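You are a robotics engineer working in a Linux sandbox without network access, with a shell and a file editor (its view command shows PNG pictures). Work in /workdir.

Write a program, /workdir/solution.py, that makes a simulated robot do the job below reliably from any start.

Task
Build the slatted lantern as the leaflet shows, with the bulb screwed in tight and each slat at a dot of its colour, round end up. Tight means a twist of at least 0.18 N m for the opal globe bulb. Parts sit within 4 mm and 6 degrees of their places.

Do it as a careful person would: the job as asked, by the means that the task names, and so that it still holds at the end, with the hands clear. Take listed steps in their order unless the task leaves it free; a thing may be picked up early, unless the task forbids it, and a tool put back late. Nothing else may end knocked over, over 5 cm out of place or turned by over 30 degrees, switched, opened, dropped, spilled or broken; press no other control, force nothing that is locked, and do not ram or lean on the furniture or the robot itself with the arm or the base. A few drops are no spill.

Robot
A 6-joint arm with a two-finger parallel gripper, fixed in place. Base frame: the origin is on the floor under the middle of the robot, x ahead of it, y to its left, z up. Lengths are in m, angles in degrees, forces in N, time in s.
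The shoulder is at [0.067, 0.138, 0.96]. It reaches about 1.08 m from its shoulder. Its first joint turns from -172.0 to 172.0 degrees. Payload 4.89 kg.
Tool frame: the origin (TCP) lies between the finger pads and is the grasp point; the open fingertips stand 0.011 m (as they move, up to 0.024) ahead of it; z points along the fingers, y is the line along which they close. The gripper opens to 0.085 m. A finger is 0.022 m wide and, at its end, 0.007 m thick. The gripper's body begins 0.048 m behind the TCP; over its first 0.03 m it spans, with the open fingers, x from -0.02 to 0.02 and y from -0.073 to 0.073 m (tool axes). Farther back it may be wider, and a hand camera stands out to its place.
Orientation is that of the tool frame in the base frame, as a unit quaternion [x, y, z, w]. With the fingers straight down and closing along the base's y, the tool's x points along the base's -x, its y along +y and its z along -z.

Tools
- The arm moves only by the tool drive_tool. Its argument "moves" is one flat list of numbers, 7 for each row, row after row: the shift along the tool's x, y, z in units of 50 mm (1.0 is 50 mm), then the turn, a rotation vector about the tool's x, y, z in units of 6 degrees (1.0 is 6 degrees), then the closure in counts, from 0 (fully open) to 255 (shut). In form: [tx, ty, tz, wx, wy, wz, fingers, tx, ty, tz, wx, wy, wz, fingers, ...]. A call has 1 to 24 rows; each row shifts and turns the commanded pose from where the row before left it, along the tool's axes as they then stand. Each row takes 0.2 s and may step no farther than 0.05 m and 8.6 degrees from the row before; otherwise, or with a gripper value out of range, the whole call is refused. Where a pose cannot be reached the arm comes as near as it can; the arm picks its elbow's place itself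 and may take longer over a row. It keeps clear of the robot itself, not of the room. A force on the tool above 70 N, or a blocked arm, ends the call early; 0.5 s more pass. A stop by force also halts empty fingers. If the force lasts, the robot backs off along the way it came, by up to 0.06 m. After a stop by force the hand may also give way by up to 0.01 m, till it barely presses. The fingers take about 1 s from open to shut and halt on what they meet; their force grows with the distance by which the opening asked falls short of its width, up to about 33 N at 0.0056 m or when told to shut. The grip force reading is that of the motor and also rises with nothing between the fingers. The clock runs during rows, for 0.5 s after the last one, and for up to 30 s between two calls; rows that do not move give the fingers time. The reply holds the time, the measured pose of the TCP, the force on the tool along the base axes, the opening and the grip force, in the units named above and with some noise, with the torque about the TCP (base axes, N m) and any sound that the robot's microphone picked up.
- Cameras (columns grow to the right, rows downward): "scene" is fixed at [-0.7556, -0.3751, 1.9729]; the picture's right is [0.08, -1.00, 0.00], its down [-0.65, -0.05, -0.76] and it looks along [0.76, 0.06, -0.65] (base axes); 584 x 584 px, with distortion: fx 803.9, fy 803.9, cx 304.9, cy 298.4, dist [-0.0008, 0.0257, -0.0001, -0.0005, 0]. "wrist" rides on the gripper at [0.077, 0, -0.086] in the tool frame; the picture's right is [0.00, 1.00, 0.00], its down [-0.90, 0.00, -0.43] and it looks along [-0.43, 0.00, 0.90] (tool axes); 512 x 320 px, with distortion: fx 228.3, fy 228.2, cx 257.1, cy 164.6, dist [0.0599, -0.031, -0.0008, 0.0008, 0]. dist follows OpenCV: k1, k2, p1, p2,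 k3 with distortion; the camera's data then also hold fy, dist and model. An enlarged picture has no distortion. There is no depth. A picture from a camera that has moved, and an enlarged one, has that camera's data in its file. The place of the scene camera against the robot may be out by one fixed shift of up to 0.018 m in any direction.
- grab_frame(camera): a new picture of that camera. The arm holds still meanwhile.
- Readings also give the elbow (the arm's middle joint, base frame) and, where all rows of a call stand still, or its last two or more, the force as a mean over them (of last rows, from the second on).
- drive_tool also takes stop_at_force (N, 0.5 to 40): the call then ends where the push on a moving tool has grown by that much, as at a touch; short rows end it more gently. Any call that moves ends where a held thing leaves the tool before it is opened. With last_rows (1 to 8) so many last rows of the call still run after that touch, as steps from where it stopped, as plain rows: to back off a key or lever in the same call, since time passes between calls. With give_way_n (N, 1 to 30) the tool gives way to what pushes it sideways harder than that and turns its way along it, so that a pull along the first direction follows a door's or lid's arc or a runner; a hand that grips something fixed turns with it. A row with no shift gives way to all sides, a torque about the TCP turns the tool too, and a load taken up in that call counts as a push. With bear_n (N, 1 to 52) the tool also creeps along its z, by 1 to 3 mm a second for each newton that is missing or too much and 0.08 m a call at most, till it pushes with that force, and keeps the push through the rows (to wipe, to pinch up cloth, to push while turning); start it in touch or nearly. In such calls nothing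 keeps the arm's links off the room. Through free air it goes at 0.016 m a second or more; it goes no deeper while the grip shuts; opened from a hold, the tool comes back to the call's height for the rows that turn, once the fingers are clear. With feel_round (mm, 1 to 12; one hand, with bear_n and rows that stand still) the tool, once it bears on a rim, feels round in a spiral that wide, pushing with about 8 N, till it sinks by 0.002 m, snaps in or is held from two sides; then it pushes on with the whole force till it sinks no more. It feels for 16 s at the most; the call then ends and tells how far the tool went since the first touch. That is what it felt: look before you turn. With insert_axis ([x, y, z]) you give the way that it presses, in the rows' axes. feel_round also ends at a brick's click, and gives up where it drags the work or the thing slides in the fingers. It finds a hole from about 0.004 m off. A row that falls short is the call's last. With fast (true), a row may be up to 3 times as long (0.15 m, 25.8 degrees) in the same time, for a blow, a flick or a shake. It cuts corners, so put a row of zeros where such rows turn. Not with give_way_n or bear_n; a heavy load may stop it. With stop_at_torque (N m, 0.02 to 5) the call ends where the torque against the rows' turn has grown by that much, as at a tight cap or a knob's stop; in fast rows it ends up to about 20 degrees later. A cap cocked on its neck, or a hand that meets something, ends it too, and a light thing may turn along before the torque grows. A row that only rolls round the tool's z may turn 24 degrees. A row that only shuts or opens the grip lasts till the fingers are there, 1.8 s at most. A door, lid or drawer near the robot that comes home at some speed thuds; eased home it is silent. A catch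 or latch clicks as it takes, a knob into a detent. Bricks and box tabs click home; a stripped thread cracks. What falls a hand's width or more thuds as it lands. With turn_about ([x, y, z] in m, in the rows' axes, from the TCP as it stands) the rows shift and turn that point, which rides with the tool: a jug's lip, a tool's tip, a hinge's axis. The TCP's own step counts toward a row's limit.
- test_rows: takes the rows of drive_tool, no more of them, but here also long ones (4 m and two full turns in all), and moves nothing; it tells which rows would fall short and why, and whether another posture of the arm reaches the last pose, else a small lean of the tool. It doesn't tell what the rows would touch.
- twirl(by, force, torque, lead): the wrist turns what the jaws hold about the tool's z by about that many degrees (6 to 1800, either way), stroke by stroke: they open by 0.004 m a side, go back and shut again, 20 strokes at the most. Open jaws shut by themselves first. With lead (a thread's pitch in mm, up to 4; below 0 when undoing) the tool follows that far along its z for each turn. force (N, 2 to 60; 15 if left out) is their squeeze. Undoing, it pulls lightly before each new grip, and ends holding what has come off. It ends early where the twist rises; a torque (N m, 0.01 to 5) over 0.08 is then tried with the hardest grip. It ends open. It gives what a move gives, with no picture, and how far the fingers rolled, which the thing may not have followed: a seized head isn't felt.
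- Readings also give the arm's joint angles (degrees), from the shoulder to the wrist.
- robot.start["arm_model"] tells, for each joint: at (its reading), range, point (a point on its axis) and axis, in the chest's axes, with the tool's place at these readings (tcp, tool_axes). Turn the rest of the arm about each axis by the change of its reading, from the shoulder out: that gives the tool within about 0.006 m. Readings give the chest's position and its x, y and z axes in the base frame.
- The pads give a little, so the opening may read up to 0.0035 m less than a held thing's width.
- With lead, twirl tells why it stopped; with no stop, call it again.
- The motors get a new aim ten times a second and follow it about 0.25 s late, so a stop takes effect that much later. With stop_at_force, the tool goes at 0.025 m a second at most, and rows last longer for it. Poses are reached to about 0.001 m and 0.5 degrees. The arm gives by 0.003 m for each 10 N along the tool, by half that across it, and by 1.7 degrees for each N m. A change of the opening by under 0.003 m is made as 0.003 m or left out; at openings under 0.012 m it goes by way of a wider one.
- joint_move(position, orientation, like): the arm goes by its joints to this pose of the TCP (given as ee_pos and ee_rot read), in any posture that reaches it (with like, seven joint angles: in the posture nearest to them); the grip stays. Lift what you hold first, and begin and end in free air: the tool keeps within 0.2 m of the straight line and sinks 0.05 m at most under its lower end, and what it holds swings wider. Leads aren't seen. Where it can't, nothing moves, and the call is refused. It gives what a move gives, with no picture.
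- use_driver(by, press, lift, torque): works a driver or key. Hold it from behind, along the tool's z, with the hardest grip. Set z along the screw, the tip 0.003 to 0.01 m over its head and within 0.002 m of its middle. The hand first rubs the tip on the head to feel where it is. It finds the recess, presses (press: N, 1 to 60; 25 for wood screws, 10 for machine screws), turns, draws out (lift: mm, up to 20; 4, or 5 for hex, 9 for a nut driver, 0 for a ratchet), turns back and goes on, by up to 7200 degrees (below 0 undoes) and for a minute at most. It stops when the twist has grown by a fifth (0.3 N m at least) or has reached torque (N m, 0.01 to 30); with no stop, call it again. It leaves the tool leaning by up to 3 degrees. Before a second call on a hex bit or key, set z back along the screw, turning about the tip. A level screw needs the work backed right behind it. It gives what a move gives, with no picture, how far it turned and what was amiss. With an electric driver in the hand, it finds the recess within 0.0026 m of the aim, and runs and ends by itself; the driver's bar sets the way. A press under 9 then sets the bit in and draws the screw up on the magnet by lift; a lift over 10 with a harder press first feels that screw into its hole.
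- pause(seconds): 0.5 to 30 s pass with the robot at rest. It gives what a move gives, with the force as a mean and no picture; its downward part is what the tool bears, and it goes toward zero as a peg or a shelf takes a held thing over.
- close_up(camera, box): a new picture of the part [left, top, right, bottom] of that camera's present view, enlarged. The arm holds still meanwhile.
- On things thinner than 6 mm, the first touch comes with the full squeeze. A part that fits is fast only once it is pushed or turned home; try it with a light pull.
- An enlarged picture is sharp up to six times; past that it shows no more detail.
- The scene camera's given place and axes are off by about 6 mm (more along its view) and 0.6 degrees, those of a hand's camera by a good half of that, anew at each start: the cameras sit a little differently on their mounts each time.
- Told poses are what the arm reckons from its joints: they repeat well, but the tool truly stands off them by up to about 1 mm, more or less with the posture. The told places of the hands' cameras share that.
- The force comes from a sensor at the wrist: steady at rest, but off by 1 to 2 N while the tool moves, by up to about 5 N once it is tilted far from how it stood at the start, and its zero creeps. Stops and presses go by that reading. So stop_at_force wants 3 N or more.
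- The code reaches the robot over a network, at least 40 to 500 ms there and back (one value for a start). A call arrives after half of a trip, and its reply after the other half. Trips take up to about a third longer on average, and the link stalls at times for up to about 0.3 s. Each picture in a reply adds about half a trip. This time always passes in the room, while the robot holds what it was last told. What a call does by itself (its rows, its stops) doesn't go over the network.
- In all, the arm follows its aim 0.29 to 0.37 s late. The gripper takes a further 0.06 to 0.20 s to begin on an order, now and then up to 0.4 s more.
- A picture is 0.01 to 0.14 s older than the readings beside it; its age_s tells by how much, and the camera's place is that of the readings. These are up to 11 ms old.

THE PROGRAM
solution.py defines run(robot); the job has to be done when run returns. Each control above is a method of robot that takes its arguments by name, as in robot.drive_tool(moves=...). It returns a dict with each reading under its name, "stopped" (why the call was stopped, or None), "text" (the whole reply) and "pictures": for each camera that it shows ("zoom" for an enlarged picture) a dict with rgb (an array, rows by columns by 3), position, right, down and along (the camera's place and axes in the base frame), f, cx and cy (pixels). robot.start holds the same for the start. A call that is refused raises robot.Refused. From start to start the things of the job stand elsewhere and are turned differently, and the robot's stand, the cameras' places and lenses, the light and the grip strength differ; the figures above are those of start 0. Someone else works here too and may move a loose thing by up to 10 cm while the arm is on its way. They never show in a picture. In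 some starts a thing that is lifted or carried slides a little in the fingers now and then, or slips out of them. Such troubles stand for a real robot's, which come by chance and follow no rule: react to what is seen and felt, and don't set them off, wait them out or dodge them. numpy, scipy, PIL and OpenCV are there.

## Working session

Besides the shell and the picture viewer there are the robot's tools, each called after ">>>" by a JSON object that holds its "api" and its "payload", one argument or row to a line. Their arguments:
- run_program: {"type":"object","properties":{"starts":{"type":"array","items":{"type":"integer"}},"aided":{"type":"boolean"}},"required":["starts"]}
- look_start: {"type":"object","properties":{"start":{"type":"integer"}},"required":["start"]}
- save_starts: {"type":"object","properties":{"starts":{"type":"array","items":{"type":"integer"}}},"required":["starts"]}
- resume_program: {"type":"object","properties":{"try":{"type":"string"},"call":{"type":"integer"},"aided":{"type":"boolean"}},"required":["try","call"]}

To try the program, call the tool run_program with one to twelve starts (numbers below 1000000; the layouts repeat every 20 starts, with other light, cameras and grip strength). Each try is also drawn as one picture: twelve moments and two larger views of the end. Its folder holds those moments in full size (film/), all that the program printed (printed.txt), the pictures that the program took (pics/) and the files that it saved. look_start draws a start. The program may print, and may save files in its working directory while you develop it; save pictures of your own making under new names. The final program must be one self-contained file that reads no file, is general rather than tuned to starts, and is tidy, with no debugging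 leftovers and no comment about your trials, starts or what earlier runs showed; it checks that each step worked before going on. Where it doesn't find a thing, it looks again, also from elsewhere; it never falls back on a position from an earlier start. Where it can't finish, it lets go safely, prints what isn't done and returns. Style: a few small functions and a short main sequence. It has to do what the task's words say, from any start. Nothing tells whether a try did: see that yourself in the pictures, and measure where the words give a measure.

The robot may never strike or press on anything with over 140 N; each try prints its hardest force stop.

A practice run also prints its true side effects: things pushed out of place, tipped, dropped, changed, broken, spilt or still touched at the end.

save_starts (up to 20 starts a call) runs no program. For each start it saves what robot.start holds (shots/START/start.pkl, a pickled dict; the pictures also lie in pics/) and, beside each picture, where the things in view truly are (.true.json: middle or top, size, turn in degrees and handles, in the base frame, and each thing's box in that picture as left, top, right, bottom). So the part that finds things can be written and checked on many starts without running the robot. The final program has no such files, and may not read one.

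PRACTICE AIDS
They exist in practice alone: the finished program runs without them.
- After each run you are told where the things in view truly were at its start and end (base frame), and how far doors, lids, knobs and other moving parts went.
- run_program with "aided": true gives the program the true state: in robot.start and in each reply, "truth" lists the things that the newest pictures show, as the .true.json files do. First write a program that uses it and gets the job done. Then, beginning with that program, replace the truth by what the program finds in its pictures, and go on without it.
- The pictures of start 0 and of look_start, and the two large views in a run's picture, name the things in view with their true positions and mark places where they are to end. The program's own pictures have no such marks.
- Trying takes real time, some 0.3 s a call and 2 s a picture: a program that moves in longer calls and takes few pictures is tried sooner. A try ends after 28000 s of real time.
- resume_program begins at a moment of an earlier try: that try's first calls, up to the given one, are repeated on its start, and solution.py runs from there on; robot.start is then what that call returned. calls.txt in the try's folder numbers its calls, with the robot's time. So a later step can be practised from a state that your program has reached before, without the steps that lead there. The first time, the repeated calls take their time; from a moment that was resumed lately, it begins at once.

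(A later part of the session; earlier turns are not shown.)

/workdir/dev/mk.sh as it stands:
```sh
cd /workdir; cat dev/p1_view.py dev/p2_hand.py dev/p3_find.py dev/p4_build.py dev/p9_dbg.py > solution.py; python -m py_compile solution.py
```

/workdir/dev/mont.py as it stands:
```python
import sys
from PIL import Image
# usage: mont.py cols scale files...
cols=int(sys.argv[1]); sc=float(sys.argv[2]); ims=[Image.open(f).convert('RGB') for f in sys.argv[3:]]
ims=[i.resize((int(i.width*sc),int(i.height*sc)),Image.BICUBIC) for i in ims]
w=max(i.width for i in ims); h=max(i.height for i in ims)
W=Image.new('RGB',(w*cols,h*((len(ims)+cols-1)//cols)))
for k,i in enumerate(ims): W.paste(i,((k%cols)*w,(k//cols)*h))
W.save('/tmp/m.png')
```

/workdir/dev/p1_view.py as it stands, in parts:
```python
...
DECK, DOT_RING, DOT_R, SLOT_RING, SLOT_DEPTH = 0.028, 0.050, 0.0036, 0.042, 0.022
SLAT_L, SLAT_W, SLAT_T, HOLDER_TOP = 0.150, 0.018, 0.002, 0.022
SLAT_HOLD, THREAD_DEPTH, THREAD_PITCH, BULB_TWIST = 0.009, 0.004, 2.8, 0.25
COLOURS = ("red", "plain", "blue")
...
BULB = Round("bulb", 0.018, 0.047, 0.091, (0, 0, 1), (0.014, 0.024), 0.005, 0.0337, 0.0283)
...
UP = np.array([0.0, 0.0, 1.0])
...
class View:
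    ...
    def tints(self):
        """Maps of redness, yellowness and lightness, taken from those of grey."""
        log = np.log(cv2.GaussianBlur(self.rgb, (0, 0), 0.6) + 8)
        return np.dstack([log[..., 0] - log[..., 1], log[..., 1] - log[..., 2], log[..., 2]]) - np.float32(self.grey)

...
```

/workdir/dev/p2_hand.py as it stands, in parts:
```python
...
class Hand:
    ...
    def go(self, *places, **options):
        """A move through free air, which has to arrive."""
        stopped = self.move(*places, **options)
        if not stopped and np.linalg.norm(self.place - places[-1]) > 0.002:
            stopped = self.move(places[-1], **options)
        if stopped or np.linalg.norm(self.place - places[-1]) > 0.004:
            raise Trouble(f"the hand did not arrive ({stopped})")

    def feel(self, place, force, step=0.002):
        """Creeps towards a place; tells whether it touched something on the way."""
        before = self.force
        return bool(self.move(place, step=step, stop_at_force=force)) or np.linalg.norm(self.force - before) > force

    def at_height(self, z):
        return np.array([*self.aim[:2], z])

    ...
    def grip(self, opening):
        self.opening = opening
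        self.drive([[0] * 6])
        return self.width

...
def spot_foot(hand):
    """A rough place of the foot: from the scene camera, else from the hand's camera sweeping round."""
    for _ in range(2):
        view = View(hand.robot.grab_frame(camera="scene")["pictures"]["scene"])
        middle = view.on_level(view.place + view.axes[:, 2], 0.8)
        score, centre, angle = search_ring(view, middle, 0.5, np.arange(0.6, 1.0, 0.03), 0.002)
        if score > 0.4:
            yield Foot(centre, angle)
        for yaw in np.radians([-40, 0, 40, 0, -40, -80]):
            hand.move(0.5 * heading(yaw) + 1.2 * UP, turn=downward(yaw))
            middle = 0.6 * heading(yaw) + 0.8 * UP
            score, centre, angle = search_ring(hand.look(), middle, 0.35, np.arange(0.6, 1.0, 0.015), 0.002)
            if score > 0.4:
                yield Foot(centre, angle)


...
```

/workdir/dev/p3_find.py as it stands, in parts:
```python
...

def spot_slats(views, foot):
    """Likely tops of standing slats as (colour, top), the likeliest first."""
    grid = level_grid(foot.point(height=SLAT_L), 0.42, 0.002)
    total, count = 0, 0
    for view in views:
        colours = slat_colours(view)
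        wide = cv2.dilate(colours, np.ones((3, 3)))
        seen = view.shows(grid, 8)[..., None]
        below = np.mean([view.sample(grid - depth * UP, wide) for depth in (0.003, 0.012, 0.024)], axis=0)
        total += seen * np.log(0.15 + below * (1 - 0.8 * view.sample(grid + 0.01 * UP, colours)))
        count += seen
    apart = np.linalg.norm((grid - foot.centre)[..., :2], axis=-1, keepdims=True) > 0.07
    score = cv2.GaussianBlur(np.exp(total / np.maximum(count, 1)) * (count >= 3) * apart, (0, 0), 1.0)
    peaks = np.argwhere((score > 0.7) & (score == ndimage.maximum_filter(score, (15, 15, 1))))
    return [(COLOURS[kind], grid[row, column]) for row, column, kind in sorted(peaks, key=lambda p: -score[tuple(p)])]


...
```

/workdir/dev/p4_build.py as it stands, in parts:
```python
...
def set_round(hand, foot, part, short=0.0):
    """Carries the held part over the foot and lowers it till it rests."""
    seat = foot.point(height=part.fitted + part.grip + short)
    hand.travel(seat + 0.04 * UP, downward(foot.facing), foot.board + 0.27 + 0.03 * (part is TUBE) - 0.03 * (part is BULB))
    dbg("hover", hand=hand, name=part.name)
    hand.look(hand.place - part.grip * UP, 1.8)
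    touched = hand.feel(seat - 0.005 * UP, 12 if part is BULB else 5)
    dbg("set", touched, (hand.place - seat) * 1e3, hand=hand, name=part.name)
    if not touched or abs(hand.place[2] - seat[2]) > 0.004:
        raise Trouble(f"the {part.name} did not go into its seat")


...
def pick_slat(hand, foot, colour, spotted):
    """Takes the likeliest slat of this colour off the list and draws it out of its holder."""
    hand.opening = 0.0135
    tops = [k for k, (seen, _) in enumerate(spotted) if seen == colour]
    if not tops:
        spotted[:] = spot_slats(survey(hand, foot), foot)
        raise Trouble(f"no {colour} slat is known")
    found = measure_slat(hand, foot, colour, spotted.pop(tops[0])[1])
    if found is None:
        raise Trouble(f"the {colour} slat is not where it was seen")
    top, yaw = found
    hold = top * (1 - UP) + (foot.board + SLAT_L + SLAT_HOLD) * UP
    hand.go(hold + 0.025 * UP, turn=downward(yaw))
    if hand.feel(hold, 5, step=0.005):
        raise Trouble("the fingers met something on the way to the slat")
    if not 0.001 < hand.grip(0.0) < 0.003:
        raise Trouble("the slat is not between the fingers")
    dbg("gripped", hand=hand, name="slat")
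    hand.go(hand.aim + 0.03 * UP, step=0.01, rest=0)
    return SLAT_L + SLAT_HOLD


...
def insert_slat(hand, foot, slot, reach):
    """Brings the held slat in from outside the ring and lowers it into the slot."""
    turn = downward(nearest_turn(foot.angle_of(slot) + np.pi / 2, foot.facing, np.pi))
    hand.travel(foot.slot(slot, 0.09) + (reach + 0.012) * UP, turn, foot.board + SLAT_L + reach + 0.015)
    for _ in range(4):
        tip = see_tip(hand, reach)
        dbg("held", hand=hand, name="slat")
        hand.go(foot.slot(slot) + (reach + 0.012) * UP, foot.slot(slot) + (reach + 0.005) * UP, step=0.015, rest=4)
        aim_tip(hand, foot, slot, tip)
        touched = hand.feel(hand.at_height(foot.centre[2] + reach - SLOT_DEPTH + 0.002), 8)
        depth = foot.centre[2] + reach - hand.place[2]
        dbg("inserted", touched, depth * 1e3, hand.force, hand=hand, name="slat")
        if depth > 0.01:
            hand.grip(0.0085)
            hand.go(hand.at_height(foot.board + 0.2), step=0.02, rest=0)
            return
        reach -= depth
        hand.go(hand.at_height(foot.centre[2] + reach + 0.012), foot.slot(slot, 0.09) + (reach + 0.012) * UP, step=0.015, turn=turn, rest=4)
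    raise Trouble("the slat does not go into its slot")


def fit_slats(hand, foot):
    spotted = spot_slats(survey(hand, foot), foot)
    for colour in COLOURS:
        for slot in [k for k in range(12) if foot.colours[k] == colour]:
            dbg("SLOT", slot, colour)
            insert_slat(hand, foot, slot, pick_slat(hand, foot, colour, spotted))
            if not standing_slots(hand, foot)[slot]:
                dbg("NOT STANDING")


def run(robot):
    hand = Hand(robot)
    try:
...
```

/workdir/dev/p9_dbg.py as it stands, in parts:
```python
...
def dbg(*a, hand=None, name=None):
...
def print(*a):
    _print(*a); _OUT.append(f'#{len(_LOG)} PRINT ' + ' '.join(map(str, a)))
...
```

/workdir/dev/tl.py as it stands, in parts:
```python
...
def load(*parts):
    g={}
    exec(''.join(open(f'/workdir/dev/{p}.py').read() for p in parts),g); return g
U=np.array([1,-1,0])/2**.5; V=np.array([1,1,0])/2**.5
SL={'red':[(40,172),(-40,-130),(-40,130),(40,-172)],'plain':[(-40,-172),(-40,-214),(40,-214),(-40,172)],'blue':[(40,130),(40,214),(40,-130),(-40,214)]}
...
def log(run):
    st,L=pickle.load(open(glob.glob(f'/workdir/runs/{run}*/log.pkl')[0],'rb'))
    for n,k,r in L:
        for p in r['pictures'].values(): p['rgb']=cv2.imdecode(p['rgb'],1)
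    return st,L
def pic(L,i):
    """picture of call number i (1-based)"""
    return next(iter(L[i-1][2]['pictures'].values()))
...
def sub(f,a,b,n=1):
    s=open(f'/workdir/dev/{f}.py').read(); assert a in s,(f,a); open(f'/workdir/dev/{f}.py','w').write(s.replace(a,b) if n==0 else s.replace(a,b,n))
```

>>> {"api": "run_program", "payload": {
  "starts": [1,4,7,8,9,10,11,12,13,15],
  "aided": true
}}

```text
start 1: the program ran to its end; ended at 266 s after 154 calls; force stops 0; side effects: none; picture: runs/017_start1/film.png
truly, at the start (base frame, m): diffuser tube middle [0.307, -0.562, 0.809], turned -135.0 degrees; red slat middle [0.722, -0.295, 0.834], turned -45.0 degrees; plain slat middle [0.422, -0.481, 0.834], turned -45.0 degrees; blue slat middle [0.692, -0.324, 0.834], turned -45.0 degrees; red slat middle [0.452, -0.452, 0.834], turned -45.0 degrees; plain slat middle [0.393, -0.511, 0.834], turned -45.0 degrees; blue slat middle [0.752, -0.265, 0.834], turned -45.0 degrees; red slat middle [0.636, -0.268, 0.834], turned -45.0 degrees; plain slat middle [0.449, -0.568, 0.834], turned -45.0 degrees; blue slat middle [0.509, -0.508, 0.834], turned -45.0 degrees; red slat middle [0.479, -0.538, 0.834], turned -45.0 degrees; plain slat middle [0.666, -0.238, 0.834], turned -45.0 degrees; blue slat middle [0.695, -0.208, 0.834], turned -45.0 degrees; lantern lid middle [0.414, -0.659, 0.782], turned -135.0 degrees; opal globe bulb middle [0.784, -0.17, 0.791], turned -135.0 degrees; lantern foot middle [0.59, -0.406, 0.791], turned -135.0 degrees
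truly, at the end (base frame, m): diffuser tube middle [0.589, -0.405, 0.835], turned -135.0 degrees; red slat middle [0.722, -0.295, 0.834], turned -45.0 degrees; plain slat middle [0.422, -0.482, 0.834], turned -45.0 degrees; blue slat middle [0.692, -0.325, 0.834], turned -45.0 degrees; red slat middle [0.619, -0.376, 0.84], turned -44.0 degrees; plain slat middle [0.392, -0.511, 0.834], turned -45.0 degrees; blue slat middle [0.752, -0.265, 0.834], turned -45.0 degrees; red slat middle [0.56, -0.378, 0.84], turned -133.0 degrees; plain slat middle [0.449, -0.568, 0.834], turned -45.0 degrees; blue slat middle [0.508, -0.509, 0.834], turned -45.0 degrees; red slat middle [0.557, -0.441, 0.83], turned -45.0 degrees; plain slat middle [0.665, -0.238, 0.834], turned -45.0 degrees; blue slat middle [0.695, -0.209, 0.834], turned -45.0 degrees; lantern lid middle [0.414, -0.659, 0.782], turned -135.0 degrees; opal globe bulb middle [0.59, -0.406, 0.835], turned 52.0 degrees; lantern foot middle [0.59, -0.406, 0.791], turned -134.0 degrees
not done: the hand did not arrive (stopped in row 5: the held thing left the tool; the commanded pose is now the measured one)

start 4: the program ran to its end; ended at 319 s after 173 calls; force stops 0; side effects: none; picture: runs/017_start4/film.png
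truly, at the start (base frame, m): diffuser tube middle [0.201, -0.526, 0.809], turned -135.0 degrees; red slat middle [0.616, -0.259, 0.834], turned -45.0 degrees; plain slat middle [0.316, -0.446, 0.834], turned -45.0 degrees; blue slat middle [0.586, -0.289, 0.834], turned -45.0 degrees; red slat middle [0.346, -0.416, 0.834], turned -45.0 degrees; plain slat middle [0.287, -0.476, 0.834], turned -45.0 degrees; blue slat middle [0.646, -0.23, 0.834], turned -45.0 degrees; red slat middle [0.53, -0.232, 0.834], turned -45.0 degrees; plain slat middle [0.343, -0.532, 0.834], turned -45.0 degrees; blue slat middle [0.403, -0.473, 0.834], turned -45.0 degrees; red slat middle [0.373, -0.502, 0.834], turned -45.0 degrees; plain slat middle [0.56, -0.203, 0.834], turned -45.0 degrees; blue slat middle [0.589, -0.173, 0.834], turned -45.0 degrees; lantern lid middle [0.308, -0.624, 0.782], turned -135.0 degrees; opal globe bulb middle [0.678, -0.134, 0.791], turned -135.0 degrees; lantern foot middle [0.484, -0.371, 0.791], turned -135.0 degrees
truly, at the end (base frame, m): diffuser tube middle [0.484, -0.37, 0.835], turned -135.0 degrees; red slat middle [0.455, -0.401, 0.84], turned -43.0 degrees; plain slat middle [0.316, -0.446, 0.834], turned -45.0 degrees; blue slat middle [0.586, -0.289, 0.834], turned -45.0 degrees; red slat middle [0.513, -0.34, 0.84], turned -44.0 degrees; plain slat middle [0.286, -0.476, 0.834], turned -45.0 degrees; blue slat middle [0.646, -0.23, 0.834], turned -45.0 degrees; red slat middle [0.454, -0.343, 0.84], turned -133.0 degrees; plain slat middle [0.343, -0.532, 0.834], turned -45.0 degrees; blue slat middle [0.402, -0.473, 0.834], turned -45.0 degrees; red slat middle [0.535, -0.479, 0.76], turned 95.0 degrees; plain slat middle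 [0.559, -0.203, 0.834], turned -45.0 degrees; blue slat middle [0.589, -0.173, 0.834], turned -45.0 degrees; lantern lid middle [0.308, -0.624, 0.782], turned -135.0 degrees; opal globe bulb middle [0.484, -0.37, 0.835], turned 52.0 degrees; lantern foot middle [0.484, -0.371, 0.791], turned -134.0 degrees
not done: the hand did not arrive (stopped in row 13: the held thing left the tool; the commanded pose is now the measured one)

start 7: the program ran to its end; ended at 319 s after 175 calls; force stops 0; side effects: none; picture: runs/017_start7/film.png
truly, at the start (base frame, m): diffuser tube middle [0.272, -0.455, 0.809], turned -135.0 degrees; red slat middle [0.687, -0.188, 0.834], turned -45.0 degrees; plain slat middle [0.387, -0.375, 0.834], turned -45.0 degrees; blue slat middle [0.657, -0.218, 0.834], turned -45.0 degrees; red slat middle [0.417, -0.345, 0.834], turned -45.0 degrees; plain slat middle [0.357, -0.405, 0.834], turned -45.0 degrees; blue slat middle [0.717, -0.159, 0.834], turned -45.0 degrees; red slat middle [0.601, -0.162, 0.834], turned -45.0 degrees; plain slat middle [0.414, -0.461, 0.834], turned -45.0 degrees; blue slat middle [0.473, -0.402, 0.834], turned -45.0 degrees; red slat middle [0.444, -0.432, 0.834], turned -45.0 degrees; plain slat middle [0.63, -0.132, 0.834], turned -45.0 degrees; blue slat middle [0.66, -0.102, 0.834], turned -45.0 degrees; lantern lid middle [0.379, -0.553, 0.782], turned -135.0 degrees; opal globe bulb middle [0.748, -0.063, 0.791], turned -135.0 degrees; lantern foot middle [0.554, -0.3, 0.791], turned -135.0 degrees
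truly, at the end (base frame, m): diffuser tube middle [0.554, -0.301, 0.835], turned -135.0 degrees; red slat middle [0.525, -0.33, 0.84], turned -44.0 degrees; plain slat middle [0.387, -0.376, 0.834], turned -45.0 degrees; blue slat middle [0.657, -0.219, 0.834], turned -45.0 degrees; red slat middle [0.583, -0.269, 0.84], turned -43.0 degrees; blue slat middle [0.716, -0.159, 0.834], turned -45.0 degrees; red slat middle [0.525, -0.272, 0.84], turned -134.0 degrees; plain slat middle [0.414, -0.462, 0.834], turned -45.0 degrees; blue slat middle [0.473, -0.402, 0.834], turned -45.0 degrees; red slat middle [0.443, -0.432, 0.834], turned -45.0 degrees; plain slat middle [0.63, -0.132, 0.834], turned -45.0 degrees; blue slat middle [0.66, -0.103, 0.834], turned -45.0 degrees; lantern lid middle [0.379, -0.553, 0.782], turned -135.0 degrees; opal globe bulb middle [0.555, -0.299, 0.835], turned 52.0 degrees; lantern foot middle [0.554, -0.3, 0.791], turned -133.0 degrees; grey craft board middle [0.547, -0.293, 0.76], turned -135.0 degrees
not done: no red slat is known

start 8: the program ran to its end; ended at 629 s after 395 calls; force stops 0; side effects: none; picture: runs/017_start8/film.png
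truly, at the start (base frame, m): diffuser tube middle [0.377, -0.491, 0.809], turned -135.0 degrees; red slat middle [0.793, -0.224, 0.834], turned -45.0 degrees; plain slat middle [0.493, -0.411, 0.834], turned -45.0 degrees; blue slat middle [0.763, -0.254, 0.834], turned -45.0 degrees; red slat middle [0.523, -0.381, 0.834], turned -45.0 degrees; plain slat middle [0.463, -0.44, 0.834], turned -45.0 degrees; blue slat middle [0.823, -0.194, 0.834], turned -45.0 degrees; red slat middle [0.707, -0.197, 0.834], turned -45.0 degrees; plain slat middle [0.52, -0.497, 0.834], turned -45.0 degrees; blue slat middle [0.579, -0.438, 0.834], turned -45.0 degrees; red slat middle [0.55, -0.467, 0.834], turned -45.0 degrees; plain slat middle [0.736, -0.167, 0.834], turned -45.0 degrees; blue slat middle [0.766, -0.138, 0.834], turned -45.0 degrees; lantern lid middle [0.485, -0.588, 0.782], turned -135.0 degrees; opal globe bulb middle [0.854, -0.099, 0.791], turned -135.0 degrees
truly, at the end (base frame, m): diffuser tube middle [0.66, -0.335, 0.835], turned -135.0 degrees; red slat middle [0.631, -0.366, 0.84], turned -44.0 degrees; plain slat middle [0.651, -0.376, 0.84], turned -14.0 degrees; blue slat middle [0.649, -0.295, 0.84], turned 18.0 degrees; plain slat middle [0.619, -0.326, 0.84], turned -103.0 degrees; blue slat middle [0.62, -0.347, 0.84], turned -74.0 degrees; red slat middle [0.63, -0.306, 0.84], turned -134.0 degrees; plain slat middle [0.67, -0.294, 0.84], turned -14.0 degrees; lantern lid middle [0.661, -0.335, 0.924], turned -135.0 degrees; lantern foot middle [0.66, -0.335, 0.791], turned -134.0 degrees; grey craft board middle [0.653, -0.328, 0.76], turned -135.0 degrees; slatted lantern leaflet middle [0.829, -0.58, 0.873], turned -141.0 degrees

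start 9: the program ran to its end; ended at 311 s after 152 calls; force stops 0; side effects: none; picture: runs/017_start9/film.png
truly, at the start (base frame, m): diffuser tube middle [0.378, -0.42, 0.809], turned -135.0 degrees; red slat middle [0.793, -0.153, 0.834], turned -45.0 degrees; plain slat middle [0.493, -0.34, 0.834], turned -45.0 degrees; blue slat middle [0.763, -0.183, 0.834], turned -45.0 degrees; red slat middle [0.523, -0.31, 0.834], turned -45.0 degrees; plain slat middle [0.463, -0.37, 0.834], turned -45.0 degrees; blue slat middle [0.823, -0.123, 0.834], turned -45.0 degrees; red slat middle [0.707, -0.126, 0.834], turned -45.0 degrees; plain slat middle [0.52, -0.426, 0.834], turned -45.0 degrees; blue slat middle [0.579, -0.367, 0.834], turned -45.0 degrees; red slat middle [0.55, -0.396, 0.834], turned -45.0 degrees; plain slat middle [0.736, -0.097, 0.834], turned -45.0 degrees; blue slat middle [0.766, -0.067, 0.834], turned -45.0 degrees; lantern lid middle [0.485, -0.518, 0.782], turned -135.0 degrees; opal globe bulb middle [0.855, -0.028, 0.791], turned -135.0 degrees; lantern foot middle [0.66, -0.264, 0.791], turned -135.0 degrees
truly, at the end (base frame, m): diffuser tube middle [0.661, -0.264, 0.835], turned -135.0 degrees; red slat middle [0.793, -0.153, 0.834], turned -45.0 degrees; plain slat middle [0.493, -0.34, 0.834], turned -45.0 degrees; blue slat middle [0.763, -0.183, 0.834], turned -45.0 degrees; red slat middle [0.689, -0.234, 0.84], turned -44.0 degrees; plain slat middle [0.463, -0.37, 0.834], turned -45.0 degrees; blue slat middle [0.822, -0.124, 0.834], turned -45.0 degrees; red slat middle [0.63, -0.235, 0.84], turned -133.0 degrees; plain slat middle [0.52, -0.426, 0.834], turned -45.0 degrees; blue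 slat middle [0.579, -0.367, 0.834], turned -45.0 degrees; red slat middle [0.549, -0.397, 0.834], turned -45.0 degrees; plain slat middle [0.736, -0.097, 0.834], turned -45.0 degrees; blue slat middle [0.766, -0.067, 0.834], turned -45.0 degrees; lantern lid middle [0.485, -0.518, 0.782], turned -135.0 degrees; opal globe bulb middle [0.661, -0.264, 0.835], turned 51.0 degrees; lantern foot middle [0.66, -0.264, 0.791], turned -134.0 degrees
not done: no red slat is known

start 10: the program ran to its end; ended at 423 s after 239 calls; force stops 0; side effects: none; picture: runs/017_start10/film.png
truly, at the start (base frame, m): diffuser tube middle [0.271, -0.526, 0.809], turned -135.0 degrees; red slat middle [0.687, -0.259, 0.834], turned -45.0 degrees; plain slat middle [0.387, -0.446, 0.834], turned -45.0 degrees; blue slat middle [0.657, -0.289, 0.834], turned -45.0 degrees; red slat middle [0.417, -0.416, 0.834], turned -45.0 degrees; plain slat middle [0.357, -0.476, 0.834], turned -45.0 degrees; blue slat middle [0.717, -0.23, 0.834], turned -45.0 degrees; red slat middle [0.601, -0.232, 0.834], turned -45.0 degrees; plain slat middle [0.414, -0.532, 0.834], turned -45.0 degrees; blue slat middle [0.473, -0.473, 0.834], turned -45.0 degrees; red slat middle [0.444, -0.503, 0.834], turned -45.0 degrees; plain slat middle [0.63, -0.203, 0.834], turned -45.0 degrees; blue slat middle [0.66, -0.173, 0.834], turned -45.0 degrees; lantern lid middle [0.379, -0.624, 0.782], turned -135.0 degrees; opal globe bulb middle [0.748, -0.134, 0.791], turned -135.0 degrees; lantern foot middle [0.554, -0.371, 0.791], turned -135.0 degrees
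truly, at the end (base frame, m): diffuser tube middle [0.554, -0.37, 0.835], turned -135.0 degrees; red slat middle [0.585, -0.399, 0.84], turned -134.0 degrees; plain slat middle [0.388, -0.445, 0.834], turned -45.0 degrees; blue slat middle [0.657, -0.289, 0.834], turned -45.0 degrees; red slat middle [0.583, -0.34, 0.84], turned -43.0 degrees; plain slat middle [0.564, -0.33, 0.84], turned -13.0 degrees; blue slat middle [0.716, -0.23, 0.834], turned -45.0 degrees; red slat middle [0.524, -0.342, 0.84], turned -133.0 degrees; plain slat middle [0.513, -0.361, 0.84], turned -104.0 degrees; blue slat middle [0.473, -0.473, 0.834], turned -45.0 degrees; red slat middle [0.525, -0.401, 0.84], turned -44.0 degrees; plain slat middle [0.63, -0.203, 0.834], turned -45.0 degrees; blue slat middle [0.66, -0.173, 0.834], turned -45.0 degrees; lantern lid middle [0.379, -0.624, 0.782], turned -135.0 degrees; opal globe bulb middle [0.555, -0.37, 0.835], turned 52.0 degrees; lantern foot middle [0.554, -0.371, 0.791], turned -134.0 degrees
not done: the hand did not arrive (stopped in row 4: the held thing left the tool; the commanded pose is now the measured one)

start 11: the program ran to its end; ended at 80 s after 47 calls; force stops 0; side effects: sl bulb is still touched; picture: runs/017_start11/film.png
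truly, at the start (base frame, m): diffuser tube middle [0.307, -0.491, 0.809], turned -135.0 degrees; red slat middle [0.722, -0.224, 0.834], turned -45.0 degrees; plain slat middle [0.422, -0.411, 0.834], turned -45.0 degrees; blue slat middle [0.693, -0.254, 0.834], turned -45.0 degrees; red slat middle [0.452, -0.381, 0.834], turned -45.0 degrees; plain slat middle [0.393, -0.44, 0.834], turned -45.0 degrees; blue slat middle [0.752, -0.194, 0.834], turned -45.0 degrees; red slat middle [0.636, -0.197, 0.834], turned -45.0 degrees; plain slat middle [0.449, -0.497, 0.834], turned -45.0 degrees; blue slat middle [0.509, -0.437, 0.834], turned -45.0 degrees; red slat middle [0.479, -0.467, 0.834], turned -45.0 degrees; plain slat middle [0.666, -0.167, 0.834], turned -45.0 degrees; blue slat middle [0.695, -0.138, 0.834], turned -45.0 degrees; lantern lid middle [0.414, -0.588, 0.782], turned -135.0 degrees; opal globe bulb middle [0.784, -0.099, 0.791], turned -135.0 degrees; lantern foot middle [0.59, -0.335, 0.791], turned -135.0 degrees
truly, at the end (base frame, m): diffuser tube middle [0.307, -0.491, 0.809], turned -135.0 degrees; red slat middle [0.722, -0.224, 0.834], turned -45.0 degrees; plain slat middle [0.422, -0.411, 0.834], turned -45.0 degrees; blue slat middle [0.692, -0.254, 0.834], turned -45.0 degrees; red slat middle [0.452, -0.381, 0.834], turned -45.0 degrees; plain slat middle [0.392, -0.441, 0.834], turned -45.0 degrees; blue slat middle [0.752, -0.194, 0.834], turned -45.0 degrees; red slat middle [0.636, -0.197, 0.834], turned -45.0 degrees; plain slat middle [0.449, -0.497, 0.834], turned -45.0 degrees; blue slat middle [0.508, -0.438, 0.834], turned -45.0 degrees; red slat middle [0.479, -0.467, 0.834], turned -45.0 degrees; plain slat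 middle [0.665, -0.168, 0.834], turned -45.0 degrees; blue slat middle [0.695, -0.138, 0.834], turned -45.0 degrees; lantern lid middle [0.414, -0.588, 0.782], turned -135.0 degrees; opal globe bulb middle [0.589, -0.335, 0.839], turned -135.0 degrees; lantern foot middle [0.589, -0.335, 0.791], turned -135.0 degrees
not done: the bulb did not go into its seat

start 12: the program ran to its end; ended at 578 s after 396 calls; force stops 0; side effects: none; picture: runs/017_start12/film.png
truly, at the start (base frame, m): diffuser tube middle [0.201, -0.455, 0.809], turned -135.0 degrees; red slat middle [0.616, -0.188, 0.834], turned -45.0 degrees; plain slat middle [0.316, -0.375, 0.834], turned -45.0 degrees; blue slat middle [0.586, -0.218, 0.834], turned -45.0 degrees; red slat middle [0.346, -0.345, 0.834], turned -45.0 degrees; plain slat middle [0.287, -0.405, 0.834], turned -45.0 degrees; blue slat middle [0.646, -0.159, 0.834], turned -45.0 degrees; red slat middle [0.53, -0.162, 0.834], turned -45.0 degrees; plain slat middle [0.343, -0.461, 0.834], turned -45.0 degrees; blue slat middle [0.403, -0.402, 0.834], turned -45.0 degrees; red slat middle [0.373, -0.432, 0.834], turned -45.0 degrees; plain slat middle [0.56, -0.132, 0.834], turned -45.0 degrees; blue slat middle [0.589, -0.102, 0.834], turned -45.0 degrees; lantern lid middle [0.308, -0.553, 0.782], turned -135.0 degrees; opal globe bulb middle [0.678, -0.063, 0.791], turned -135.0 degrees; lantern foot middle [0.484, -0.3, 0.791], turned -135.0 degrees
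truly, at the end (base frame, m): diffuser tube middle [0.483, -0.299, 0.835], turned -135.0 degrees; red slat middle [0.455, -0.33, 0.84], turned -43.0 degrees; plain slat middle [0.474, -0.341, 0.84], turned -14.0 degrees; blue slat middle [0.472, -0.26, 0.84], turned 16.0 degrees; plain slat middle [0.443, -0.29, 0.84], turned -104.0 degrees; blue slat middle [0.444, -0.311, 0.84], turned -73.0 degrees; red slat middle [0.453, -0.271, 0.84], turned -133.0 degrees; plain slat middle [0.494, -0.258, 0.84], turned -13.0 degrees; blue slat middle [0.496, -0.34, 0.84], turned 16.0 degrees; lantern lid middle [0.483, -0.3, 0.924], turned -135.0 degrees; lantern foot middle [0.484, -0.3, 0.791], turned -134.0 degrees; grey craft board middle [0.477, -0.293, 0.76], turned -135.0 degrees; slatted lantern leaflet middle [0.768, -0.465, 0.873], turned -121.0 degrees

start 13: the program ran to its end; ended at 466 s after 264 calls; force stops 0; side effects: none; picture: runs/017_start13/film.png
truly, at the start (base frame, m): diffuser tube middle [0.378, -0.42, 0.809], turned -135.0 degrees; red slat middle [0.793, -0.153, 0.834], turned -45.0 degrees; plain slat middle [0.493, -0.34, 0.834], turned -45.0 degrees; blue slat middle [0.763, -0.183, 0.834], turned -45.0 degrees; red slat middle [0.523, -0.31, 0.834], turned -45.0 degrees; plain slat middle [0.463, -0.37, 0.834], turned -45.0 degrees; blue slat middle [0.823, -0.123, 0.834], turned -45.0 degrees; red slat middle [0.707, -0.126, 0.834], turned -45.0 degrees; plain slat middle [0.52, -0.426, 0.834], turned -45.0 degrees; blue slat middle [0.579, -0.367, 0.834], turned -45.0 degrees; red slat middle [0.55, -0.396, 0.834], turned -45.0 degrees; plain slat middle [0.736, -0.097, 0.834], turned -45.0 degrees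; blue slat middle [0.766, -0.067, 0.834], turned -45.0 degrees; lantern lid middle [0.485, -0.518, 0.782], turned -135.0 degrees; opal globe bulb middle [0.855, -0.028, 0.791], turned -135.0 degrees
truly, at the end (base frame, m): diffuser tube middle [0.66, -0.264, 0.835], turned -135.0 degrees; red slat middle [0.691, -0.293, 0.84], turned -134.0 degrees; plain slat middle [0.651, -0.305, 0.84], turned -13.0 degrees; blue slat middle [0.763, -0.183, 0.834], turned -45.0 degrees; red slat middle [0.689, -0.234, 0.84], turned -43.0 degrees; plain slat middle [0.621, -0.255, 0.84], turned -104.0 degrees; blue slat middle [0.822, -0.124, 0.834], turned -45.0 degrees; red slat middle [0.63, -0.235, 0.84], turned -133.0 degrees; plain slat middle [0.67, -0.224, 0.84], turned -13.0 degrees; blue slat middle [0.579, -0.367, 0.834], turned -45.0 degrees; red slat middle [0.631, -0.295, 0.84], turned -43.0 degrees; plain slat middle [0.736, -0.097, 0.834], turned -43.0 degrees; blue slat middle [0.766, -0.067, 0.834], turned -45.0 degrees; lantern lid middle [0.485, -0.518, 0.782], turned -135.0 degrees; opal globe bulb middle [0.661, -0.264, 0.835], turned 49.0 degrees; lantern foot middle [0.66, -0.264, 0.791], turned -134.0 degrees
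not done: the hand did not arrive (stopped in row 4: the held thing left the tool; the commanded pose is now the measured one)

start 15: the program ran to its end; ended at 395 s after 221 calls; force stops 0; side effects: none; picture: runs/017_start15/film.png
truly, at the start (base frame, m): diffuser tube middle [0.413, -0.455, 0.809], turned -135.0 degrees; red slat middle [0.828, -0.189, 0.834], turned -45.0 degrees; plain slat middle [0.528, -0.375, 0.834], turned -45.0 degrees; blue slat middle [0.799, -0.218, 0.834], turned -45.0 degrees; red slat middle [0.558, -0.346, 0.834], turned -45.0 degrees; plain slat middle [0.499, -0.405, 0.834], turned -45.0 degrees; blue slat middle [0.858, -0.159, 0.834], turned -45.0 degrees; red slat middle [0.742, -0.162, 0.834], turned -45.0 degrees; plain slat middle [0.555, -0.462, 0.834], turned -45.0 degrees; blue slat middle [0.615, -0.402, 0.834], turned -45.0 degrees; red slat middle [0.585, -0.432, 0.834], turned -45.0 degrees; plain slat middle [0.772, -0.132, 0.834], turned -45.0 degrees; blue slat middle [0.801, -0.102, 0.834], turned -45.0 degrees; lantern lid middle [0.52, -0.553, 0.782], turned -135.0 degrees; opal globe bulb middle [0.89, -0.063, 0.791], turned -135.0 degrees; lantern foot middle [0.696, -0.3, 0.791], turned -135.0 degrees
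truly, at the end (base frame, m): diffuser tube middle [0.695, -0.299, 0.835], turned -135.0 degrees; red slat middle [0.667, -0.33, 0.84], turned -44.0 degrees; plain slat middle [0.53, -0.374, 0.834], turned -45.0 degrees; blue slat middle [0.798, -0.219, 0.834], turned -45.0 degrees; red slat middle [0.725, -0.27, 0.84], turned -43.0 degrees; plain slat middle [0.525, -0.372, 0.856], turned -45.0 degrees; blue slat middle [0.858, -0.159, 0.834], turned -45.0 degrees; red slat middle [0.666, -0.272, 0.84], turned -134.0 degrees; plain slat middle [0.706, -0.259, 0.84], turned -13.0 degrees; blue slat middle [0.614, -0.403, 0.834], turned -45.0 degrees; red slat middle [0.726, -0.329, 0.84], turned -133.0 degrees; plain slat middle [0.771, -0.132, 0.834], turned -45.0 degrees; blue slat middle [0.801, -0.103, 0.834], turned -45.0 degrees; lantern lid middle [0.52, -0.553, 0.782], turned -135.0 degrees; opal globe bulb middle [0.696, -0.3, 0.835], turned 50.0 degrees; lantern foot middle [0.696, -0.3, 0.791], turned -134.0 degrees
not done: the hand did not arrive (stopped in row 9: the held thing left the tool; the commanded pose is now the measured one)
```

```bash
cd /workdir; f() { cut -c1-165 | sed 's/TRUE.*inhand/T/'; }; for s in 1 4 10 13 15; do echo == $s; tac runs/017_start$s/dbg.txt | sed '/SLOT/q' | tac | f; done; for s in 11; do echo == $s; cat runs/017_start$s/dbg.txt | f; done; for s in 1 4 7 8 9 10 12 13 15; do echo -n "$s: "; grep -E "(gripped|hover|set).*(bulb|tube|lid)" runs/017_start$s/dbg.txt | sed 's/.*| w //; s/p \[.*inhand//; s/yaw.*//' | tr '\n' '|'; echo; grep held runs/017_start$s/dbg.txt | grep inhand | sed 's/.*inhand//; s/yaw.*//;s/tilt //' | tr '\n' ' '; echo; done
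```

```text
== 1
#138 SLOT 7 red
#142 slat red [478.58 -538.25 909.22] -44.81 0.00 0.85
#145 gripped | w 2.0 p [478.40 -537.80 918.20] T [-0.63 0.13 84.20] tilt 0 yaw -45.0
#150 tip -2.00 -0.34 1.08
#150 held | w 2.0 p [526.80 -470.30 958.20] T [-1.38 -0.21 84.20] tilt 0 yaw -43.0
#152 STOP stopped in row 5: the held thing left the tool; th
#152 PRINT not done: the hand did not arrive (stopped in row 5: the held thing left the tool; the commanded pose is now the measured one)
#152 end | w 0.0 p [560.30 -436.50 953.70] T [-0.68 -6.08 123.67] tilt 19 yaw -45.0
== 4
#161 SLOT 10 red
#165 slat red [372.72 -503.02 907.80] -44.52 0.00 0.84
#168 gripped | w 2.0 p [372.90 -503.10 917.60] T [0.15 0.08 83.60] tilt 0 yaw -44.0
#171 STOP stopped in row 13: the held thing left the tool; t
#171 heard thud
#171 PRINT not done: the hand did not arrive (stopped in row 13: the held thing left the tool; the commanded pose is now the measured one)
#171 end | w 0.0 p [490.50 -455.40 1082.70] T [44.36 -47.46 242.70] tilt 0 yaw -43.0
== 10
#228 SLOT 8 plain
#232 slat plain [386.06 -445.92 907.12] -44.01 0.00 0.81
#235 gripped | w 2.0 p [386.40 -445.20 917.10] T [-0.83 -0.22 83.10] tilt 0 yaw -44.0
#237 STOP stopped in row 4: the held thing left the tool; th
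#237 PRINT not done: the hand did not arrive (stopped in row 4: the held thing left the tool; the commanded pose is now the measured one)
#237 end | w 0.0 p [386.40 -445.20 947.10] T [-0.89 0.96 113.10] tilt 1 yaw -45.0
== 13
#253 SLOT 11 plain
#257 slat plain [737.07 -96.57 906.47] -42.70 0.00 0.80
#260 gripped | w 2.0 p [736.50 -96.20 918.20] T [-0.30 -1.24 84.20] tilt 0 yaw -43.0
#262 STOP stopped in row 4: the held thing left the tool; th
#262 PRINT not done: the hand did not arrive (stopped in row 4: the held thing left the tool; the commanded pose is now the measured one)
#262 end | w 0.0 p [736.40 -96.00 948.10] T [-0.55 -1.43 114.09] tilt 0 yaw -43.0
== 15
#209 SLOT 5 plain
#213 slat plain [498.11 -404.27 907.13] -44.65 0.00 0.78
#216 gripped | w 2.0 p [497.80 -404.30 917.00] T [-0.85 -0.45 83.00] tilt 0 yaw -44.0
#219 STOP stopped in row 9: the held thing left the tool; th
#219 heard thud
#219 PRINT not done: the hand did not arrive (stopped in row 9: the held thing left the tool; the commanded pose is now the measured one)
#219 end | w 0.0 p [563.80 -328.40 1082.00] T [-36.65 -45.39 226.01] tilt 2 yaw -45.0
== 11
#18 foot [590.41 -335.26 786.04] 14.98 -45.02 [0.28 0.51 -5.17] [0.26 0.09 -0.01]
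#33 round bulb 0.96 [785.20 -99.29 805.04] 18.02 0.12
#36 gripped | w 33.7 p [784.40 -98.60 810.50] T [0.71 0.14 19.50] tilt 0 yaw -135.0
#40 hover | w 33.3 p [589.60 -335.40 898.60] T [0.71 -1.56 18.60] tilt 6 yaw -135.0
#44 set False [-0.91 -0.54 -1.44] | w 33.7 p [589.50 -335.80 856.60] T [0.93 0.24 17.60] tilt 0 yaw -135.0
#45 PRINT not done: the bulb did not go into its seat
#45 end | w 33.7 p [589.50 -335.80 856.60] T [0.97 0.33 65.60] tilt 0 yaw -135.0
1: 33.7  [1.80 -0.41 21.90] tilt 1 |33.3  [1.09 -0.97 20.90] tilt 5 |33.7  [1.22 0.16 20.10] tilt 0 |56.4  [1.55 0.95 41.90] tilt 0 |56.4  [1.90 0.46 42.20] tilt 0 |56.4  [1.69 0.38 42.10] tilt 0 |
 [-0.31 -0.60 84.70] 0   [-1.42 -1.38 85.21] 1   [-1.38 -0.21 84.20] 0  
4: 33.6  [1.77 -0.21 19.90] tilt 1 |33.6  [1.70 -0.14 19.60] tilt 1 |33.6  [1.29 0.50 19.19] tilt 0 |56.3  [1.77 0.40 41.10] tilt 0 |56.3  [2.09 0.53 41.10] tilt 0 |56.3  [1.83 0.26 40.89] tilt 0 |
 [-0.40 -0.44 84.30] 0   [-0.90 -1.74 83.59] 0   [-0.03 -0.49 85.20] 1  
7: 33.6  [2.21 -0.02 19.51] tilt 0 |33.2  [2.25 -1.17 18.00] tilt 6 |33.6  [2.06 -0.29 17.40] tilt 0 |56.4  [1.22 0.21 41.60] tilt 0 |56.4  [1.27 -0.04 41.40] tilt 0 |56.4  [0.91 -0.25 41.70] tilt 0 |
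 [1.75 0.02 83.91] 0   [0.61 -0.83 84.40] 1   [1.42 -0.31 83.80] 1  
8: 33.5  [0.69 -0.28 19.70] tilt 1 |33.5  [0.04 -0.48 19.10] tilt 1 |33.5  [-0.21 -0.07 18.90] tilt 0 |56.5  [0.32 0.14 41.00] tilt 0 |56.5  [-0.03 -0.36 41.00] tilt 0 |56.5  [0.04 -0.85 41.00] tilt 0 |23.5  [0.85 0.13 24.30] tilt 0 |23.5  [1.13 -0.15 24.20] tilt 0 |23.5  [-0.21 -0.36 24.10] tilt 0 |
 [-0.95 -0.64 84.01] 1   [-1.31 0.18 83.40] 0   [-0.74 -1.00 84.30] 0   [-1.25 -0.37 84.30] 0   [-0.75 -0.69 84.21] 1   [-0.45 -0.31 84.10] 0   [0.46 -0.50 84.00] 0   [-0.37 -0.81 84.80] 0   [0.20 0.02 84.00] 0   [0.32 -0.14 84.60] 0   [0.33 -0.42 84.50] 0   [1.13 -0.22 84.70] 0  
9: 33.6  [0.39 -1.08 20.50] tilt 3 |33.6  [1.45 -1.43 20.20] tilt 3 |33.6  [0.99 -0.10 19.40] tilt 0 |56.5  [0.49 -0.15 39.30] tilt 0 |56.5  [1.10 -0.54 39.50] tilt 0 |56.5  [0.56 -0.99 39.70] tilt 0 |
 [-1.05 -0.82 82.00] 0   [0.08 -0.01 82.80] 0  
10: 33.6  [0.01 -0.39 19.50] tilt 1 |33.6  [0.08 -0.46 18.50] tilt 4 |33.6  [0.31 -0.44 18.10] tilt 0 |56.3  [0.99 0.75 40.70] tilt 0 |56.3  [1.49 0.68 41.10] tilt 0 |56.3  [1.59 0.52 40.99] tilt 1 |
 [0.35 0.38 83.40] 0   [-0.37 0.40 84.30] 0   [-0.71 0.62 83.00] 0   [0.07 -0.64 83.50] 0   [-0.63 -0.05 84.50] 0   [-0.54 -0.66 83.40] 1  
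12: 33.5  [2.46 -0.54 19.19] tilt 1 |33.5  [1.89 -0.54 18.80] tilt 1 |33.5  [2.21 -0.63 18.69] tilt 0 |56.4  [2.79 0.13 41.11] tilt 0 |56.4  [2.68 -0.32 41.21] tilt 0 |56.4  [2.45 0.15 41.39] tilt 1 |23.6  [1.58 0.50 24.00] tilt 0 |23.6  [2.01 0.08 24.60] tilt 0 |23.6  [1.23 -0.27 23.40] tilt 0 |
 [0.90 0.15 82.70] 0   [-0.28 0.11 83.50] 0   [-0.46 -0.46 83.90] 0   [0.77 0.36 85.21] 0   [0.26 0.30 82.80] 0   [0.40 -0.16 83.30] 0   [1.25 0.24 83.30] 1   [2.44 0.05 83.90] 0   [1.45 0.05 84.40] 0   [0.69 -0.88 83.60] 0   [1.77 -0.34 83.80] 0   [1.70 -0.41 86.59] 0  
13: 33.6  [0.62 -1.38 21.00] tilt 1 |33.6  [0.91 -2.09 20.00] tilt 1 |33.6  [1.27 -0.95 18.99] tilt 0 |56.4  [2.20 -1.05 41.40] tilt 0 |56.4  [1.06 -0.77 41.50] tilt 0 |56.4  [0.96 -0.94 41.50] tilt 0 |
 [-0.09 -1.90 82.80] 1   [-1.49 -0.20 83.20] 0   [0.46 -0.77 82.90] 0   [-1.65 -0.73 83.61] 1   [0.51 -1.57 83.30] 1   [0.65 -1.01 83.40] 0   [1.46 -1.52 83.11] 0  
15: 33.5  [-0.52 -0.43 19.60] tilt 0 |33.5  [-0.81 -0.14 19.10] tilt 0 |33.5  [-0.91 -0.30 19.30] tilt 0 |56.5  [-0.25 -0.33 40.90] tilt 0 |56.5  [-0.15 -0.18 41.10] tilt 0 |56.5  [0.07 -0.39 40.90] tilt 0 |
 [-1.56 -0.36 82.69] 0   [-1.96 -0.28 83.10] 1   [-1.25 -0.92 83.81] 0   [-1.06 -0.19 83.40] 0   [-1.78 -0.67 82.90] 0  
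```

```bash
cd /workdir; cat >> dev/tl.py <<'E'
import re
def setup(run,g):
    st,L=log(run); txt=open(glob.glob(f'/workdir/runs/{run}*/dbg.txt')[0]).read()
    n=[float(x) for x in re.findall(r'-?\d+\.\d+',[l for l in txt.split('\n') if ' foot [' in l][0])]
    foot=g['Foot'](np.array(n[:3])/1e3,np.radians(n[3])); foot.facing=np.radians(n[4]); mount=np.r_[np.array(n[5:8])/1e3,np.radians(n[8:11])]
    i=[k for k,(m,a,r) in enumerate(L) if m=='grab_frame' and a['camera']=='wrist'][0]+1
    grey=np.median(g['View'](pic(L,i)).tints()[:200],(0,1))
    return L,txt,foot,lambda j:g['View'](pic(L,j),mount,grey)
E
cat > /tmp/a.py <<'E'
from tl import *
src=''.join(open(f'/workdir/dev/{p}.py').read() for p in ('p1_view','p2_hand','p3_find'))
src=src.replace('score > 0.7','score > 0.4').replace('grid[row, column]) for row, column, kind in sorted','grid[row, column], score[row,column,kind]) for row, column, kind in sorted')
for a,b in [x.split('=>') for x in sys.argv[1:]]: assert a in src; src=src.replace(a,b)
g={}; exec(src,g)
for s in (1,4,7,8,9,10,12,13,15):
    L,txt,foot,view=setup(f'017_start{s}/'[:-1]+'/../017_start'+str(s) if 0 else f'017_start{s}' if s!=1 else '017_start1/../017_start1/.',g) if s!=1 else (None,)*4
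    if L is None: continue
    i=int(re.search(r'#(\d+) SLOT',txt)[1]); views=[view(j) for j in range(i-10,i+1,2)]
    UV=lambda p:np.array([(p-foot.centre)@U*1e3+25,(p-foot.centre)@V*1e3])
    T=[];G=[]
    for c,top,sc in g['spot_slats'](views,foot):
        e=min((UV(top)-q for q in SL[c]),key=np.linalg.norm)
        (T if np.linalg.norm(e)<10 else G).append(f'{c[0]}{sc:.2f}')
    print(s,len(T),T[-4:],G[:3])
E
/tmp/py /tmp/a.py; /tmp/py /tmp/a.py '[0.45, 0.12, 0.12])) / 0.12=>[0.3, 0.12, 0.12])) / np.array([0.25,.12,.12])'
```

```text
4 12 ['p0.96', 'p0.94', 'r0.90', 'r0.73'] []
7 12 ['r0.99', 'p0.98', 'p0.91', 'r0.69'] ['p0.68', 'p0.54', 'p0.53']
8 12 ['r1.01', 'r1.01', 'p1.00', 'p0.94'] ['p0.49', 'p0.47', 'p0.42']
9 12 ['p1.00', 'p0.94', 'r0.69', 'r0.69'] ['p0.47', 'p0.47', 'p0.44']
10 12 ['r1.01', 'p1.00', 'p0.94', 'r0.91'] ['p0.59', 'p0.50', 'p0.47']
12 12 ['r1.01', 'r0.99', 'p0.99', 'p0.95'] ['p0.55', 'p0.54', 'p0.49']
13 12 ['r1.00', 'p0.96', 'p0.92', 'r0.91'] ['p0.62', 'p0.55', 'p0.52']
15 12 ['r1.03', 'p0.98', 'p0.96', 'r0.77'] ['p0.55', 'p0.51', 'p0.50']
4 12 ['r1.03', 'p0.96', 'r0.95', 'p0.94'] []
7 12 ['r1.06', 'p0.98', 'p0.91', 'r0.88'] ['p0.68', 'p0.54', 'p0.53']
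8 12 ['r1.06', 'r1.05', 'p1.00', 'p0.94'] ['p0.49', 'p0.47', 'p0.42']
9 12 ['p1.00', 'p0.94', 'r0.92', 'r0.92'] ['p0.47', 'p0.47', 'p0.44']
10 12 ['r1.05', 'r1.00', 'p1.00', 'p0.94'] ['p0.59', 'p0.50', 'p0.47']
12 12 ['r1.05', 'r1.04', 'p0.99', 'p0.95'] ['p0.55', 'p0.54', 'p0.49']
13 12 ['r1.04', 'r1.01', 'p0.96', 'p0.92'] ['p0.62', 'p0.55', 'p0.52']
15 12 ['r1.07', 'p0.98', 'p0.96', 'r0.96'] ['p0.55', 'p0.51', 'p0.50']
```

```bash
cd /workdir; /tmp/py - <<'E'
from tl import *
sub('p3_find','[0.45, 0.12, 0.12])) / 0.12','[0.3, 0.12, 0.12])) / np.array([0.25, 0.12, 0.12])')
sub('p3_find','score > 0.7','score > 0.6')
sub('p1_view','= 0.009, 0.004, 2.8','= -0.010, 0.004, 2.8')
sub('p4_build','hand.go(hold + 0.025 * UP, turn','hand.go(top + 0.032 * UP, turn')
sub('p4_build','''    hand.go(hand.aim + 0.03 * UP, step=0.01, rest=0)
    return''','''    hand.go(hand.aim + 0.03 * UP, step=0.01, rest=0)
    dbg("lifted", hand=hand, name="slat")
    return''')
sub('p4_build','(reach + 0.012) * UP','(reach + 0.018) * UP',0)
sub('p4_build','reach + 0.012)','reach + 0.018)',0)
sub('p4_build','- SLOT_DEPTH + 0.002), 8)','- 0.014), 8)')
sub('p4_build','if depth > 0.01:','if depth > 0.008:')
sub('p4_build','''    touched = hand.feel(seat - 0.005 * UP, 12 if part is BULB else 5)
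''','''    touched = hand.feel(seat - 0.005 * UP, 10 if part is BULB else 5) or hand.force[2] > 3
''')
sub('p4_build','''            insert_slat(hand, foot, slot, pick_slat(hand, foot, colour, spotted))
''','''            try:
                insert_slat(hand, foot, slot, pick_slat(hand, foot, colour, spotted))
            except Trouble as t:
                dbg("LOST", t, hand=hand, name="slat")
                hand.grip(0.012)
                hand.go(hand.at_height(foot.board + 0.22))
''')
E
sh dev/mk.sh
```

```text
(no output)
```

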